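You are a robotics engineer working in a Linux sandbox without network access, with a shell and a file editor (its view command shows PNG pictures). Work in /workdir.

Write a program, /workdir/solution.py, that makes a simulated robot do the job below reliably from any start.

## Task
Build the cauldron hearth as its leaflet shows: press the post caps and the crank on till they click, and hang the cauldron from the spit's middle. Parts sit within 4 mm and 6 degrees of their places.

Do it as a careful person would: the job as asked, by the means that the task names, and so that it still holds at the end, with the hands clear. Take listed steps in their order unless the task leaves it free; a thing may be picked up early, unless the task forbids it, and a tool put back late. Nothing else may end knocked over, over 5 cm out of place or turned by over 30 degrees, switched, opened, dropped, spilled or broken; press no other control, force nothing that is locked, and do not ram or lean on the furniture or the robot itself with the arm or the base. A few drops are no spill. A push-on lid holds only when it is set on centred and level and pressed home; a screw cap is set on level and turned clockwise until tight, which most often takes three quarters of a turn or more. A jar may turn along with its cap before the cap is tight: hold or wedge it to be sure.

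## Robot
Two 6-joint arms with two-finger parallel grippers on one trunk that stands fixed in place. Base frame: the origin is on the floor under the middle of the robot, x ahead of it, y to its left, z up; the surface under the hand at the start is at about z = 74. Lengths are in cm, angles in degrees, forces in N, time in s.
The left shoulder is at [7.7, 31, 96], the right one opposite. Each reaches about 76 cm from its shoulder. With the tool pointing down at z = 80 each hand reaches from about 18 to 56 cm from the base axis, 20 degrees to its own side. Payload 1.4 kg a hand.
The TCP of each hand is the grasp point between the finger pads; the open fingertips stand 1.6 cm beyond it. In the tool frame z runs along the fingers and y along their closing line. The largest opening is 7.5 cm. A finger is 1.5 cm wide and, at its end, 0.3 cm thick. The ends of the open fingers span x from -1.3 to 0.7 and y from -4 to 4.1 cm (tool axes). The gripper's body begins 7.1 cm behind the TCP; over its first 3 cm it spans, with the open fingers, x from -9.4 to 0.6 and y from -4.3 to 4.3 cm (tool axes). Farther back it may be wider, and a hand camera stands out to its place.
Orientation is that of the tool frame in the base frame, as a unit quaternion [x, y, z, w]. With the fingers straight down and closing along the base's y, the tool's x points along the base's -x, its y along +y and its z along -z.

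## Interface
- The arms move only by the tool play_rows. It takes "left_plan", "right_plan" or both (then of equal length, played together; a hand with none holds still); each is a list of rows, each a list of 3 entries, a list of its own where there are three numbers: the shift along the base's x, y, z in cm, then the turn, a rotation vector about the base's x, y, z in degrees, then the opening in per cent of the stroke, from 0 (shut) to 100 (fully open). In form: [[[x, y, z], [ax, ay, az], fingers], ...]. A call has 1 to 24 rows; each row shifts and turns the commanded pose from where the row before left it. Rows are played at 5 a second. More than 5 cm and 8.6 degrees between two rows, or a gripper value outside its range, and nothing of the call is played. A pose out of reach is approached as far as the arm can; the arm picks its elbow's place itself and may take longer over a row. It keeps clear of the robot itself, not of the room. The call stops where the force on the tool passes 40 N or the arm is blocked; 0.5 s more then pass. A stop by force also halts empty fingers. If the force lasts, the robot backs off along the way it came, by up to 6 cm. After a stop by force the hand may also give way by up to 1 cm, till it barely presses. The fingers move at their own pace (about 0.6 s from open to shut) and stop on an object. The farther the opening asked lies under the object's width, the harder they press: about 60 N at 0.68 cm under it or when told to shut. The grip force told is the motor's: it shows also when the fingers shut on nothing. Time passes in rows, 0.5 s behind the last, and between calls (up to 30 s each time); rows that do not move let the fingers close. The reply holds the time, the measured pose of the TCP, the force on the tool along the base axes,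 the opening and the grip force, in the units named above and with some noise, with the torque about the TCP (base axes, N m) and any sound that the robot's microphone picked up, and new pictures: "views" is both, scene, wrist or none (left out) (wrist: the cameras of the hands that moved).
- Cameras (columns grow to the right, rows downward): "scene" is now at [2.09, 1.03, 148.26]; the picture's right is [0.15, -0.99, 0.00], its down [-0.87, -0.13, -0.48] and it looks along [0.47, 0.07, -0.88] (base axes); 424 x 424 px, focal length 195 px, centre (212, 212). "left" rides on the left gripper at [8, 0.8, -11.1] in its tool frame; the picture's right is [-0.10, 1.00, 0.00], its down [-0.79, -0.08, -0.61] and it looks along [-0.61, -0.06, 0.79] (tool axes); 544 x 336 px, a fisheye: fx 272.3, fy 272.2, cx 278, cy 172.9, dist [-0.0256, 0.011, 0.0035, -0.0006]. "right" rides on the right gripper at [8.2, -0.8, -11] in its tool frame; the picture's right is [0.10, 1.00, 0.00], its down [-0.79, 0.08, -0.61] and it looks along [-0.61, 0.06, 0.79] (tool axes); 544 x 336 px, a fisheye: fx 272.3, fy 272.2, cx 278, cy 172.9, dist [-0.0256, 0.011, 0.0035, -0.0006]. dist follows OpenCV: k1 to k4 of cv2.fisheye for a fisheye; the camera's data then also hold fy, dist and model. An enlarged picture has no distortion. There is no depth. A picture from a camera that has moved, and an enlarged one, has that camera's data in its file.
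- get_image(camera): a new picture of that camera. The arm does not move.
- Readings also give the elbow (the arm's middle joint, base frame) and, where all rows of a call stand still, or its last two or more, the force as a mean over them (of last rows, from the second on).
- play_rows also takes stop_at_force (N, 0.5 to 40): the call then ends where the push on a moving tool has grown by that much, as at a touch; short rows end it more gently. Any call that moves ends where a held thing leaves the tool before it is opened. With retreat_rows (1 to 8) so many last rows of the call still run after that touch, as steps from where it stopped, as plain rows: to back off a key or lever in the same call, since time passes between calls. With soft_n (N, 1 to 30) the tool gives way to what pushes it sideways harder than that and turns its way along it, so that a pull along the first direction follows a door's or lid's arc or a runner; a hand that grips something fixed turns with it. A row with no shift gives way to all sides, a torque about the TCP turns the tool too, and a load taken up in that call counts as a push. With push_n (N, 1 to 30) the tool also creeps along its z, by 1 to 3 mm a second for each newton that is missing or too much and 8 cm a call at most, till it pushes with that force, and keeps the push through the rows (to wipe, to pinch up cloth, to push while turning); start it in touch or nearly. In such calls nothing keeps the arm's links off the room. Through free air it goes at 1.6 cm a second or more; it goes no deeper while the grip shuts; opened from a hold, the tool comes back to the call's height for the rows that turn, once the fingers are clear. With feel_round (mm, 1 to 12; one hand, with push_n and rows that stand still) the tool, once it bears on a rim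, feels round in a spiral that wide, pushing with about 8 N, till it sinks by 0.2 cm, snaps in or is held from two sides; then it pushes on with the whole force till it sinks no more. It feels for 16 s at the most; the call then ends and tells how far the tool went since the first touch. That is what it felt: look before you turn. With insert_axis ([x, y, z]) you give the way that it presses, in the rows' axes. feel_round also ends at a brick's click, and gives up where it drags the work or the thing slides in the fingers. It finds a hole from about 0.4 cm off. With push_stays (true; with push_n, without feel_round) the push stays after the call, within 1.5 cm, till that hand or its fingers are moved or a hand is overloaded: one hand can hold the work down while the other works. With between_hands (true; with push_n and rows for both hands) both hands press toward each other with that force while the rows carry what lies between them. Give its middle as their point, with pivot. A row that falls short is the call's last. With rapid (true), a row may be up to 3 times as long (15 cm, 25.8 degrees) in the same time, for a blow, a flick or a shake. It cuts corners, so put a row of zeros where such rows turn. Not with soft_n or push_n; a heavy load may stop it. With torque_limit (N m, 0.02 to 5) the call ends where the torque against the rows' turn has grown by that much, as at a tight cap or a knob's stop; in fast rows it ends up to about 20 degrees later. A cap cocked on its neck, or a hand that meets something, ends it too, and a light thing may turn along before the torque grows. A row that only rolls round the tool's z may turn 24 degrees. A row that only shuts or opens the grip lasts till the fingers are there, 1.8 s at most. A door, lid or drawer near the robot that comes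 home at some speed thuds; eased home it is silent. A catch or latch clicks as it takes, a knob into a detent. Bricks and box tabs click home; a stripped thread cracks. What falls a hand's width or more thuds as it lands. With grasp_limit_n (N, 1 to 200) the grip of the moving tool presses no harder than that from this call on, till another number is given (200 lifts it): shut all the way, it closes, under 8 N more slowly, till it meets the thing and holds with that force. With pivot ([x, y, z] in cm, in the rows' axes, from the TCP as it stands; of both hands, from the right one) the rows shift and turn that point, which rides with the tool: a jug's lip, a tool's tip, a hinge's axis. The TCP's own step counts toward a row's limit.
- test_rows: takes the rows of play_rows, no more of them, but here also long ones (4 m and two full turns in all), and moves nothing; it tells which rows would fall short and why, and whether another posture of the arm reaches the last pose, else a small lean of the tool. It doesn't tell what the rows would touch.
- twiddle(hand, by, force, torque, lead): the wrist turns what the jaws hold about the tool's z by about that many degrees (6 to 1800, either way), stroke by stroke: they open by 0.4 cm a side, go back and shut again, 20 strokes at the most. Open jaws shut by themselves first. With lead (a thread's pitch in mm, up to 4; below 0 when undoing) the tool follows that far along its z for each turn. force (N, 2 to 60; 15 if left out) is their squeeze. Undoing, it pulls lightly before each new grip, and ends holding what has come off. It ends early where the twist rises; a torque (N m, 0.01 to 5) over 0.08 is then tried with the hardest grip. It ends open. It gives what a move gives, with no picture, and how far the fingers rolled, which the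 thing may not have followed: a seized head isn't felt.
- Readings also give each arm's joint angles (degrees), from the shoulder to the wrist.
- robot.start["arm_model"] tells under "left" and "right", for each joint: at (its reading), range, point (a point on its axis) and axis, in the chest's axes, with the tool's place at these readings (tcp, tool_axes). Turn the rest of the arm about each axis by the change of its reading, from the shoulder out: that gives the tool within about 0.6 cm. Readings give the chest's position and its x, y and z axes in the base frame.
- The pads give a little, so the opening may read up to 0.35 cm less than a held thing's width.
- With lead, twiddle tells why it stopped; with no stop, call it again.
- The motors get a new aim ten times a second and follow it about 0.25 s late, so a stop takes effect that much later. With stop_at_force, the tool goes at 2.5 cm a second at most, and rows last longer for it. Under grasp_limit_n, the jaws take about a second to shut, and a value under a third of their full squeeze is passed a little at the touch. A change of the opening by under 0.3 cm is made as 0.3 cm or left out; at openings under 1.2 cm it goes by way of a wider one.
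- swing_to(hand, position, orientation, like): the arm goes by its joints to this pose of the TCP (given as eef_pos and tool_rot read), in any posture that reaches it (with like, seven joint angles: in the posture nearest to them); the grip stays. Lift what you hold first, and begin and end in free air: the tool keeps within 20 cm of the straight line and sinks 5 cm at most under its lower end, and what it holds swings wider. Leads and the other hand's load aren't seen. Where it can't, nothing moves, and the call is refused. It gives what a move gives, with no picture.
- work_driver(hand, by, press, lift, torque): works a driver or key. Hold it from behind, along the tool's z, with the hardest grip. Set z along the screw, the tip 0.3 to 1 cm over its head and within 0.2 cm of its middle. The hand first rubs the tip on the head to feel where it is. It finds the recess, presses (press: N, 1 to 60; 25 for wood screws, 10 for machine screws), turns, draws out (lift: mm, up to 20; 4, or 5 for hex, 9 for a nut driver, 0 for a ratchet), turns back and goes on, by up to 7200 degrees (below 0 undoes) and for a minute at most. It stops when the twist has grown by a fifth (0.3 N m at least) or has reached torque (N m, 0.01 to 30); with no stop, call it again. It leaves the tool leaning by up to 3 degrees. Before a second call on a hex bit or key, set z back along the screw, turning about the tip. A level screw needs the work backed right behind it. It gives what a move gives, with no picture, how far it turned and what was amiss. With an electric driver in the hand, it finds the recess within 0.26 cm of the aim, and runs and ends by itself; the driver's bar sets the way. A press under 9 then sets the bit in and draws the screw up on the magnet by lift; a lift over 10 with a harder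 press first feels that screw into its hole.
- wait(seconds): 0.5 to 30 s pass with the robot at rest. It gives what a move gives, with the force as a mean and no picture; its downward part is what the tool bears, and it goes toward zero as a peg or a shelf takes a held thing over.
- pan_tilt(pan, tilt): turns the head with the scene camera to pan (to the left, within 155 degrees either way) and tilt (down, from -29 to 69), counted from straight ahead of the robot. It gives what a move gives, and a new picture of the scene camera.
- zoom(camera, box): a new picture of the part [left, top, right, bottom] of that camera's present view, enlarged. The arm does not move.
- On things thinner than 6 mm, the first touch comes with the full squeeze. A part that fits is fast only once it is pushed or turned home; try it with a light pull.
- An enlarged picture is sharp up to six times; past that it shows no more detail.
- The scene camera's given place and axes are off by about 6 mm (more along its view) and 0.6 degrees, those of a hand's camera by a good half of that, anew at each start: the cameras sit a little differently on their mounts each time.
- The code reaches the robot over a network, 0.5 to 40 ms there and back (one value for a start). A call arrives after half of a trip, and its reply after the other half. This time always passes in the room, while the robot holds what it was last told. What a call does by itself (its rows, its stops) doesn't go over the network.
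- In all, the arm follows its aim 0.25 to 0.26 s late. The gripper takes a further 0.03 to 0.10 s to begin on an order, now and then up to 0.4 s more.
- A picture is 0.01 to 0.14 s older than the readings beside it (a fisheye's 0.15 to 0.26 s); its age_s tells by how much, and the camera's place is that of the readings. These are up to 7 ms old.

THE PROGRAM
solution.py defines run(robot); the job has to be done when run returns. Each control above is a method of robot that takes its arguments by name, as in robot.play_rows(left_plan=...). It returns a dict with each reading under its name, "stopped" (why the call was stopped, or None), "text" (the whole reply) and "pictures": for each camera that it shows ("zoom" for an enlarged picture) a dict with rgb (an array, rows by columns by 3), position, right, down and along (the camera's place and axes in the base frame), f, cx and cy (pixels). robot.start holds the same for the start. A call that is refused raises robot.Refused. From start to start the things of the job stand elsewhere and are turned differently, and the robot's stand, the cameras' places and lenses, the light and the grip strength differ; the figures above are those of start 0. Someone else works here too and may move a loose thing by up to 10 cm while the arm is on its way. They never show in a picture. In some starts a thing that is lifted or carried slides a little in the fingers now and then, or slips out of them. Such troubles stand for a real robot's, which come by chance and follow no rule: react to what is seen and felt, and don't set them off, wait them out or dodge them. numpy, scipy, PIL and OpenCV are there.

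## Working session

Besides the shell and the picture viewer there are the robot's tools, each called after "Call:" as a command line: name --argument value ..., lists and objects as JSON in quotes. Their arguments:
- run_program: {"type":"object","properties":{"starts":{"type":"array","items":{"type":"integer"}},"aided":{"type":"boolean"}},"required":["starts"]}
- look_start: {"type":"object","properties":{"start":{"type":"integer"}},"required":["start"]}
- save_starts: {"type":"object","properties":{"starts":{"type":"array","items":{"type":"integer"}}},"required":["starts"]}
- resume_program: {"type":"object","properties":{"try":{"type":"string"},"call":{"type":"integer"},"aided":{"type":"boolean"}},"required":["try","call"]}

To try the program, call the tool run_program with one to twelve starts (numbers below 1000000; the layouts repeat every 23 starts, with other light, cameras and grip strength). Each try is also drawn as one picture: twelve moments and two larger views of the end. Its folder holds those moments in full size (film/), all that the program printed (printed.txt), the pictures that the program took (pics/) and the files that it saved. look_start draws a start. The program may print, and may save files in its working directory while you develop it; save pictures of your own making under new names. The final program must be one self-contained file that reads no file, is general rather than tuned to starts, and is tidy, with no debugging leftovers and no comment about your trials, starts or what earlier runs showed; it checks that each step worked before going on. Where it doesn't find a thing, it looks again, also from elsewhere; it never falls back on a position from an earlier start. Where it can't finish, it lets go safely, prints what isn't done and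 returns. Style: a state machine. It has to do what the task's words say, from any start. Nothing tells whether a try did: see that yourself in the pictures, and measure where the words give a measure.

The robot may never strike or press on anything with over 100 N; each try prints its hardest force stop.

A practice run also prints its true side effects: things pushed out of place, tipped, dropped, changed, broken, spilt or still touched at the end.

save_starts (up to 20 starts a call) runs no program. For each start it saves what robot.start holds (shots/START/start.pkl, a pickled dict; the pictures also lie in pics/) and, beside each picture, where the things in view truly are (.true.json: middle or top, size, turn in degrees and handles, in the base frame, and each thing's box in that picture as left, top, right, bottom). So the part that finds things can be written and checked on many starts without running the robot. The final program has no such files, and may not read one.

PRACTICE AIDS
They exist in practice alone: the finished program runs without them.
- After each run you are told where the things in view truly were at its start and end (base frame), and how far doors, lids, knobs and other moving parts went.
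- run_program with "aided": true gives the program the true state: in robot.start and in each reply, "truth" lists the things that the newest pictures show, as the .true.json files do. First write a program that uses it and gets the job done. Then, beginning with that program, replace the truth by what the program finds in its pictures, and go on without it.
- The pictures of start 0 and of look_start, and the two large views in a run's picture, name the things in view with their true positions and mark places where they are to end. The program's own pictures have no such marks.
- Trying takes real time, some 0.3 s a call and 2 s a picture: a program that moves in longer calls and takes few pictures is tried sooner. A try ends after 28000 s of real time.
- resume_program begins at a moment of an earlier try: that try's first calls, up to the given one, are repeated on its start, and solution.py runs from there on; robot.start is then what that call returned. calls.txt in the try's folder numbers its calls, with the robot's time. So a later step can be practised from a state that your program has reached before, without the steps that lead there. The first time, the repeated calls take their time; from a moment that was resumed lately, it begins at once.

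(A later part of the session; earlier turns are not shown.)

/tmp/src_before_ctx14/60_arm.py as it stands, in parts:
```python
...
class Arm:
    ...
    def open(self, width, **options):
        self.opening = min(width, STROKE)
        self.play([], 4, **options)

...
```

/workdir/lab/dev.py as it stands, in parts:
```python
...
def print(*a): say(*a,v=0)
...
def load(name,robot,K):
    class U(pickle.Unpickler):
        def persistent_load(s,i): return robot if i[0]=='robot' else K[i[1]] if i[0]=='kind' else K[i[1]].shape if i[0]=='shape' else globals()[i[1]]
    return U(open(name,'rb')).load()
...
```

Call:
run_program --starts '[174,176,178]' --aided true

```text
start 174: the program ran to its end; ended at 2153 s after 1198 calls; force stops 0; side effects: hs cap0 on the floor; picture: runs/052_start174/film.png
truly, at the start (base frame, cm): flame light middle [41.6, 29.0, 76.8], turned 129.0 degrees; fire ring middle [49.3, 54.2, 74.7], turned -13.0 degrees; forked post middle [61.1, 42.0, 83.0], turned -90.0 degrees; forked post middle [61.1, 36.2, 83.0], turned 0.0 degrees; spit bar middle [49.8, -18.0, 76.5], turned -90.0 degrees; big spit gear middle [60.3, -11.9, 77.4], turned 180.0 degrees; little spit gear middle [60.3, -6.4, 76.6], turned 180.0 degrees; hook cauldron middle [55.4, 31.3, 79.9], turned -13.0 degrees; fire log middle [39.5, 21.5, 75.6], turned 177.0 degrees; fire log middle [39.5, 12.0, 75.6], turned 177.0 degrees; fire log middle [39.5, 2.5, 75.6], turned 177.0 degrees; little pumpkin middle [42.9, -13.7, 77.2], turned -171.0 degrees; little toadstool middle [34.6, 8.7, 76.5], turned 151.0 degrees; post cap middle [34.1, 42.4, 75.6], turned 89.0 degrees; post cap middle [64.8, 38.6, 76.0], turned -178.0 degrees; spit crank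 middle [52.2, -9.0, 75.7], turned 0.0 degrees
truly, at the end (base frame, cm): flame light middle [56.0, 11.9, 78.4], turned 119.0 degrees; fire ring middle [56.1, 11.8, 77.8], turned -75.0 degrees; forked post middle [56.0, 4.4, 83.6], turned -90.0 degrees; forked post middle [56.1, 19.5, 83.6], turned -90.0 degrees; spit bar middle [56.0, 11.3, 90.1], turned 0.0 degrees; big spit gear middle [60.3, -11.9, 77.4], turned 180.0 degrees; little spit gear middle [60.3, -6.4, 76.6], turned 180.0 degrees; hook cauldron middle [55.4, 31.3, 79.9], turned -13.0 degrees; fire log middle [49.6, 18.3, 77.8], turned 116.0 degrees; fire log middle [48.1, 18.4, 77.8], turned 0.0 degrees; fire log middle [48.8, 18.4, 78.9], turned 178.0 degrees; little pumpkin middle [48.8, 2.9, 77.8], turned -143.0 degrees; little toadstool middle [48.4, 9.0, 78.0], turned 165.0 degrees; post cap middle [18.5, 34.9, 1.4], turned -79.0 degrees; post cap middle [56.1, 19.5, 91.9], turned -90.0 degrees; spit crank middle [52.2, -9.0, 75.7], turned 0.0 degrees
152 setback: TEST DROP ring
282 setback: TEST DROP log
373 setback: TEST DROP pumpkin
525 setback: TEST DROP post
613 setback: TEST DROP spit
753 setback: TEST DROP cap
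864 setback: the cap isn't to be found
973 setback: the cap isn't to be found
1082 setback: the cap isn't to be found
1191 setback: the cap isn't to be found
1198 not done: cap, big gear, little gear, crank, cauldron

start 176: the program ran to its end; ended at 2290 s after 1239 calls; force stops 0; side effects: none; picture: runs/052_start176/film.png
truly, at the start (base frame, cm): flame light middle [39.2, 29.9, 76.8], turned -166.0 degrees; fire ring middle [44.4, 43.0, 75.6], turned 83.0 degrees; forked post middle [61.1, 42.0, 83.0], turned -90.0 degrees; forked post middle [61.1, 36.2, 83.0], turned 0.0 degrees; spit bar middle [49.8, -18.0, 76.5], turned -90.0 degrees; big spit gear middle [60.3, -11.9, 77.4], turned 180.0 degrees; little spit gear middle [60.3, -6.4, 76.6], turned 180.0 degrees; hook cauldron middle [55.1, 29.7, 79.9], turned 43.0 degrees; fire log middle [39.5, 21.5, 75.6], turned 178.0 degrees; fire log middle [39.5, 12.0, 75.6], turned 178.0 degrees; fire log middle [39.5, 2.5, 75.6], turned 178.0 degrees; little pumpkin middle [44.0, -6.5, 77.2], turned -123.0 degrees; little toadstool middle [37.8, -11.5, 77.4], turned -177.0 degrees; post cap middle [61.1, 48.1, 74.8], turned -102.0 degrees; post cap middle [44.4, 29.5, 76.0], turned -108.0 degrees; spit crank middle [52.2, -9.0, 75.7], turned 0.0 degrees
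truly, at the end (base frame, cm): flame light middle [56.0, 12.0, 78.4], turned 139.0 degrees; fire ring middle [55.9, 11.9, 77.8], turned 76.0 degrees; forked post middle [56.1, 4.5, 83.6], turned 90.0 degrees; forked post middle [56.1, 19.5, 83.6], turned -90.0 degrees; spit bar middle [56.1, 11.7, 90.1], turned -180.0 degrees; big spit gear middle [56.1, 3.0, 90.0], turned 0.0 degrees; little spit gear middle [56.1, 2.2, 90.0], turned -180.0 degrees; hook cauldron middle [56.1, 12.1, 85.9], turned -90.0 degrees; fire log middle [49.6, 18.4, 77.8], turned 114.0 degrees; fire log middle [48.1, 18.4, 77.8], turned 0.0 degrees; fire log middle [48.9, 18.5, 78.9], turned 178.0 degrees; little pumpkin middle [48.9, 3.0, 77.8], turned -110.0 degrees; little toadstool middle [48.5, 9.0, 78.0], turned -165.0 degrees; post cap middle [56.1, 4.5, 91.9], turned 89.0 degrees; post cap middle [56.1, 19.5, 91.9], turned -90.0 degrees; spit crank middle [56.1, -0.3, 88.7], turned 179.0 degrees
125 setback: TEST DROP ring
257 setback: TEST DROP log
354 setback: TEST DROP pumpkin
448 setback: TEST DROP post
557 setback: TEST DROP spit
592 setback: stopped in row 8 (right hand): the held thing left the tool; the commanded pose is now the measured one
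654 setback: no grip suits the spit
780 setback: the cap isn't where it was
800 setback: TEST DROP cap
885 setback: stopped in row 5 (right hand): the held thing left the tool; the commanded pose is now the measured one
961 setback: TEST DROP little gear
1132 setback: TEST DROP cauldron
1239 the hearth is built

start 178: the program ran to its end; ended at 1974 s after 1113 calls; force stops 0; side effects: none; picture: runs/052_start178/film.png
truly, at the start (base frame, cm): flame light middle [54.6, 2.7, 76.8], turned -29.0 degrees; fire ring middle [43.4, 27.4, 75.2], turned 138.0 degrees; forked post middle [51.1, 22.0, 83.0], turned -90.0 degrees; forked post middle [51.1, 16.2, 83.0], turned 0.0 degrees; spit bar middle [39.8, -38.0, 76.5], turned -90.0 degrees; big spit gear middle [50.3, -31.9, 77.4], turned 180.0 degrees; little spit gear middle [50.3, -26.4, 76.6], turned 180.0 degrees; hook cauldron middle [50.3, 10.0, 79.9], turned -70.0 degrees; fire log middle [29.5, 1.5, 75.6], turned 178.0 degrees; fire log middle [29.5, -8.0, 75.6], turned 178.0 degrees; fire log middle [29.5, -17.5, 75.6], turned 178.0 degrees; little pumpkin middle [24.7, -20.9, 76.3], turned -64.0 degrees; little toadstool middle [35.0, -26.6, 77.4], turned -22.0 degrees; post cap middle [54.0, 29.6, 75.1], turned 70.0 degrees; post cap middle [24.5, 3.6, 75.8], turned -131.0 degrees; spit crank middle [42.2, -29.0, 75.7], turned 0.0 degrees
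truly, at the end (base frame, cm): flame light middle [46.1, -7.9, 78.4], turned -39.0 degrees; fire ring middle [46.0, -7.9, 77.8], turned 178.0 degrees; forked post middle [46.1, -15.5, 83.6], turned -90.0 degrees; forked post middle [46.1, -0.5, 83.6], turned -90.0 degrees; spit bar middle [46.1, -8.3, 90.1], turned 151.0 degrees; big spit gear middle [46.0, -17.0, 90.0], turned 180.0 degrees; little spit gear middle [46.0, -17.8, 90.0], turned 180.0 degrees; hook cauldron middle [46.1, -7.8, 85.9], turned -90.0 degrees; fire log middle [39.6, -1.5, 77.8], turned 41.0 degrees; fire log middle [38.2, -1.5, 77.8], turned 19.0 degrees; fire log middle [38.9, -1.5, 78.9], turned 87.0 degrees; little pumpkin middle [38.9, -17.0, 77.8], turned -143.0 degrees; little toadstool middle [38.5, -11.0, 78.0], turned -46.0 degrees; post cap middle [46.1, -15.5, 91.9], turned 90.0 degrees; post cap middle [46.1, -0.5, 91.9], turned -90.0 degrees; spit crank middle [46.0, -20.3, 88.7], turned 7.0 degrees
141 setback: TEST DROP ring
259 setback: TEST DROP log
345 setback: TEST DROP pumpkin
444 setback: TEST DROP post
486 setback: the fingers missed the post
542 setback: TEST DROP spit
598 setback: the spit has gone past its opening
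712 setback: TEST DROP cap
849 setback: TEST DROP little gear
1022 setback: TEST DROP cauldron
1113 the hearth is built
```

```bash
cd /workdir && awk '($1>=575 && $1<=592)||($1>=874 && $1<=886)' runs/052_start176/full.txt | grep -v " cal " | cut -c1-120; awk '$1>=593 && $1<=690' runs/052_start176/full.txt | grep -E "inspect|plan|setback| - " | cut -c1-110; python3 - <<'E'
import pickle,numpy as np
L=pickle.load(open('/workdir/runs/052_start176/log.pkl','rb'))
for l in L:
    if (587<=l[0]<=592 or 882<=l[0]<=885) and l[1]=='right': print(l[0],l[2],np.round(l[4][:3,3],1),l[5].round(0),round(l[7],2))
E
```

```text
580 inspect spit 0.84 [0.62 0.69] [48.2 -17.6 76.2] e [-0.41 0.07 -0.26] tilt 90.5/90 ray -0.1%
580 - choose 22s
580 plan spit right w 0.80 pad [-0.3 0. 2.] z [0.6 0. -0.8] off 4.50
583 see spit [0.74 0.76] h 0.16 p 0.24 0.8 e [-0.33 0.07 -0.04] tilt 91.1/90 ray -1.7%
585 see spit [0.51 0.79] h 0.18 p 0.07 0.9 e [-0.36 0.01 -0.04] tilt 90.8/90 ray -2.2%
590 - pick 11s
591 see spit [0.89 0.85] h 0.07 p 0.06 0.7 e [-0.37 0.03 0.04] tilt 90.6/90 ray -2.9%
592 > stopped in row 8 (right hand): the held thing left the tool; the commanded pose is now the measured one
592 setback: stopped in row 8 (right hand): the held thing left the tool; the commanded pose is now the measured one
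874 see big gear [0.93 0.86] h 0.14 p 0.17 0.3 e [-0.12 0.15 0.09] tilt 90.0/90 ray -0.9%
876 see big gear [0.96 0.84] h 0.08 p 0.05 0.1 e [-0.08 0.16 0.05] tilt 90.0/90 ray -0.8%
883 - pick 30s
884 see big gear [0.83 0.82] h 0.02 p 0.00 0.1 e [-0.12 0.16 0.07] tilt 90.4/90 ray -1.2%
885 > stopped in row 5 (right hand): the held thing left the tool; the commanded pose is now the measured one
885 setback: stopped in row 5 (right hand): the held thing left the tool; the commanded pose is now the measured one
601 - recover 7s
616 inspect spit 0.73 [0.33 0.64] [50.6 -16.4 75.1] e [-0.27 -0.26 -0.46] tilt 89.4/91 ray 0.4%
616 - choose 22s
616 - pick 5s
627 - clear_away 10s
635 - set_down 155s
635 - choose 0s
635 - pick 10s
646 - clear_away 10s
654 - set_down 21s
654 - choose 0s
654 setback: no grip suits the spit
659 - recover 8s
668 inspect spit 0.84 [0.51 0.71] [50.4 -16.4 75.3] e [-0.41 -0.29 -0.29] tilt 89.8/91 ray 0.3%
668 - choose 21s
668 plan spit right w 0.80 pad [-0.3 0. 3.4] z [0.5 -0. -0.9] off 3.00
678 - pick 27s
681 - carry 5s
587 pick [ 51.8 -17.7  77.9] [-1. -0.  1.] 2.19
588 pick [ 51.8 -17.7  77.9] [-1. -0.  0.] 0.67
589 pick [ 51.8 -17.7  77.9] [-1. -0.  0.] 0.67
590 pick [ 51.9 -17.7  81.5] [ 0.  0. -1.] 0.67
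592 carry [54.8 14.4 96.4] [-2. -1. -0.] 0.0
882 pick [37.6  4.  78. ] [0. 0. 0.] 5.0
883 pick [37.7  4.1 81.5] [ 0.  0. -1.] 5.0
885 carry [56.  -1.8 91.3] [-0.  1. -0.] 0.0
```

```bash
cd /workdir && ls && cat release.sh && wc -l src/*.py
```

```text
__pycache__
dev.sh
doc.txt
lab
ls_starts.py
mont.py
o16.py
o19.py
o20.py
old
pics
release.sh
runs
shots
solution.py
src
start0
v
#!/bin/bash
cd /workdir; python3 - <<'PY'
import glob,re
s=open('doc.txt').read()+'\n\n\n'.join(open(f).read().strip('\n') for f in sorted(glob.glob('src/*.py')))+'\n'
open('solution.py','w').write(s)
PY
python3 -m py_compile solution.py; wc solution.py
    11 src/00_head.py
   263 src/10_geometry.py
   291 src/20_vision.py
   103 src/25_colour.py
   227 src/30_kit.py
   316 src/35_world.py
   162 src/40_kinematics.py
    53 src/45_hand.py
   139 src/50_space.py
   133 src/55_grips.py
   333 src/60_arm.py
   268 src/65_seats.py
   109 src/68_plan.py
   155 src/70_search.py
   550 src/80_job.py
  3113 total
[ctx3] Cauldron geometry: leaflet orientation needs hand-vs-pot pitch >=72 deg w/ belly grip (mirror orientation >=56) -> needs handover (camera hits table otherwise).
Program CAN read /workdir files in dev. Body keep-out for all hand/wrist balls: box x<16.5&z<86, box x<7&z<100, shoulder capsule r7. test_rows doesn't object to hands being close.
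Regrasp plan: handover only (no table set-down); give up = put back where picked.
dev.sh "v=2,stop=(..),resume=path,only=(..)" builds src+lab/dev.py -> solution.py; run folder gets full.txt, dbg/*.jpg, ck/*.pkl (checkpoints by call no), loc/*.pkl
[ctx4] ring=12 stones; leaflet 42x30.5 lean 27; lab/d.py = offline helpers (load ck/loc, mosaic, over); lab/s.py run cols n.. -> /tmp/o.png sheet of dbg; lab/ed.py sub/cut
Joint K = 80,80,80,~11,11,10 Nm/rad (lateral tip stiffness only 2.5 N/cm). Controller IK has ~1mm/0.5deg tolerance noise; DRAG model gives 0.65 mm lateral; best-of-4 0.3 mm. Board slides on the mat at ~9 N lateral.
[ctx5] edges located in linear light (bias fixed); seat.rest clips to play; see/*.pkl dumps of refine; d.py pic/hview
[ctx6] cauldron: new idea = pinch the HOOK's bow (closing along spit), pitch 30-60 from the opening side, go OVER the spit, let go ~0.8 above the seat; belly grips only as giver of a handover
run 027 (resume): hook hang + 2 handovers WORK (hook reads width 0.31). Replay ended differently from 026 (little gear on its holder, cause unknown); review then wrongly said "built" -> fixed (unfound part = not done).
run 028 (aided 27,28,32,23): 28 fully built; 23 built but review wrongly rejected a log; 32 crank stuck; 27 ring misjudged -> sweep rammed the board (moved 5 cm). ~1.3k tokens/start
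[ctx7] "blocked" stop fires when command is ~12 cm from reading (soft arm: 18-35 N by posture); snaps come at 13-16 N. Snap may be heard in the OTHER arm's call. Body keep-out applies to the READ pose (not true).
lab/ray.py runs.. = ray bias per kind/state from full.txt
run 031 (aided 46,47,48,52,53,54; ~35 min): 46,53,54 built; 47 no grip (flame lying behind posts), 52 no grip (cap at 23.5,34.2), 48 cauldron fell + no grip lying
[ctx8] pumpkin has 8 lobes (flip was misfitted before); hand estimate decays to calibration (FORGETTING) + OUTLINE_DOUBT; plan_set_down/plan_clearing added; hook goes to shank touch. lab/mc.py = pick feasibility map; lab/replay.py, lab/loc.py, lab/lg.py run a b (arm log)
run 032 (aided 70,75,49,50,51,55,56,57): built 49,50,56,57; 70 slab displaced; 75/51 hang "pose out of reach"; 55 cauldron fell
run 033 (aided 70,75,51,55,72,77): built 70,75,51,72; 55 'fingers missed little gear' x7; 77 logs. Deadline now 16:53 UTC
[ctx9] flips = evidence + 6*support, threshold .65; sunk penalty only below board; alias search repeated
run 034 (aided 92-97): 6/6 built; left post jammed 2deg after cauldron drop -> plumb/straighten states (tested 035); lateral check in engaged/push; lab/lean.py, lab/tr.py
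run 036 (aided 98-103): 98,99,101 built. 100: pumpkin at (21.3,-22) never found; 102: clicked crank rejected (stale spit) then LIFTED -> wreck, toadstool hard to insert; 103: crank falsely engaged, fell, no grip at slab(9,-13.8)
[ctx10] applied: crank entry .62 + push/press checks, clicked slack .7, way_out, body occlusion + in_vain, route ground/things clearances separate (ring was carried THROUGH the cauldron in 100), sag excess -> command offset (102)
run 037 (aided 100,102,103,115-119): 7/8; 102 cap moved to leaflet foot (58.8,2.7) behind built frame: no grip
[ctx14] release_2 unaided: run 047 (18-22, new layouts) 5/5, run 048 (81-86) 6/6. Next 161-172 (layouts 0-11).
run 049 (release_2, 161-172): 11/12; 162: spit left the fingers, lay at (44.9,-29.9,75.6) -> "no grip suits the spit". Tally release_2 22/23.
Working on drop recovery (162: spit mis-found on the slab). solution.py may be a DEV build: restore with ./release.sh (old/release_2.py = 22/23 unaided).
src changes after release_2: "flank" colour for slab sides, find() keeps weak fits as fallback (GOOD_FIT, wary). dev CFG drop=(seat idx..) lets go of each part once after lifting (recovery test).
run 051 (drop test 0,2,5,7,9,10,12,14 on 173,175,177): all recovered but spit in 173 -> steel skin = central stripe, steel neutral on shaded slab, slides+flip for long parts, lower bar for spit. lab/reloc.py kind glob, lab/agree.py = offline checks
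```

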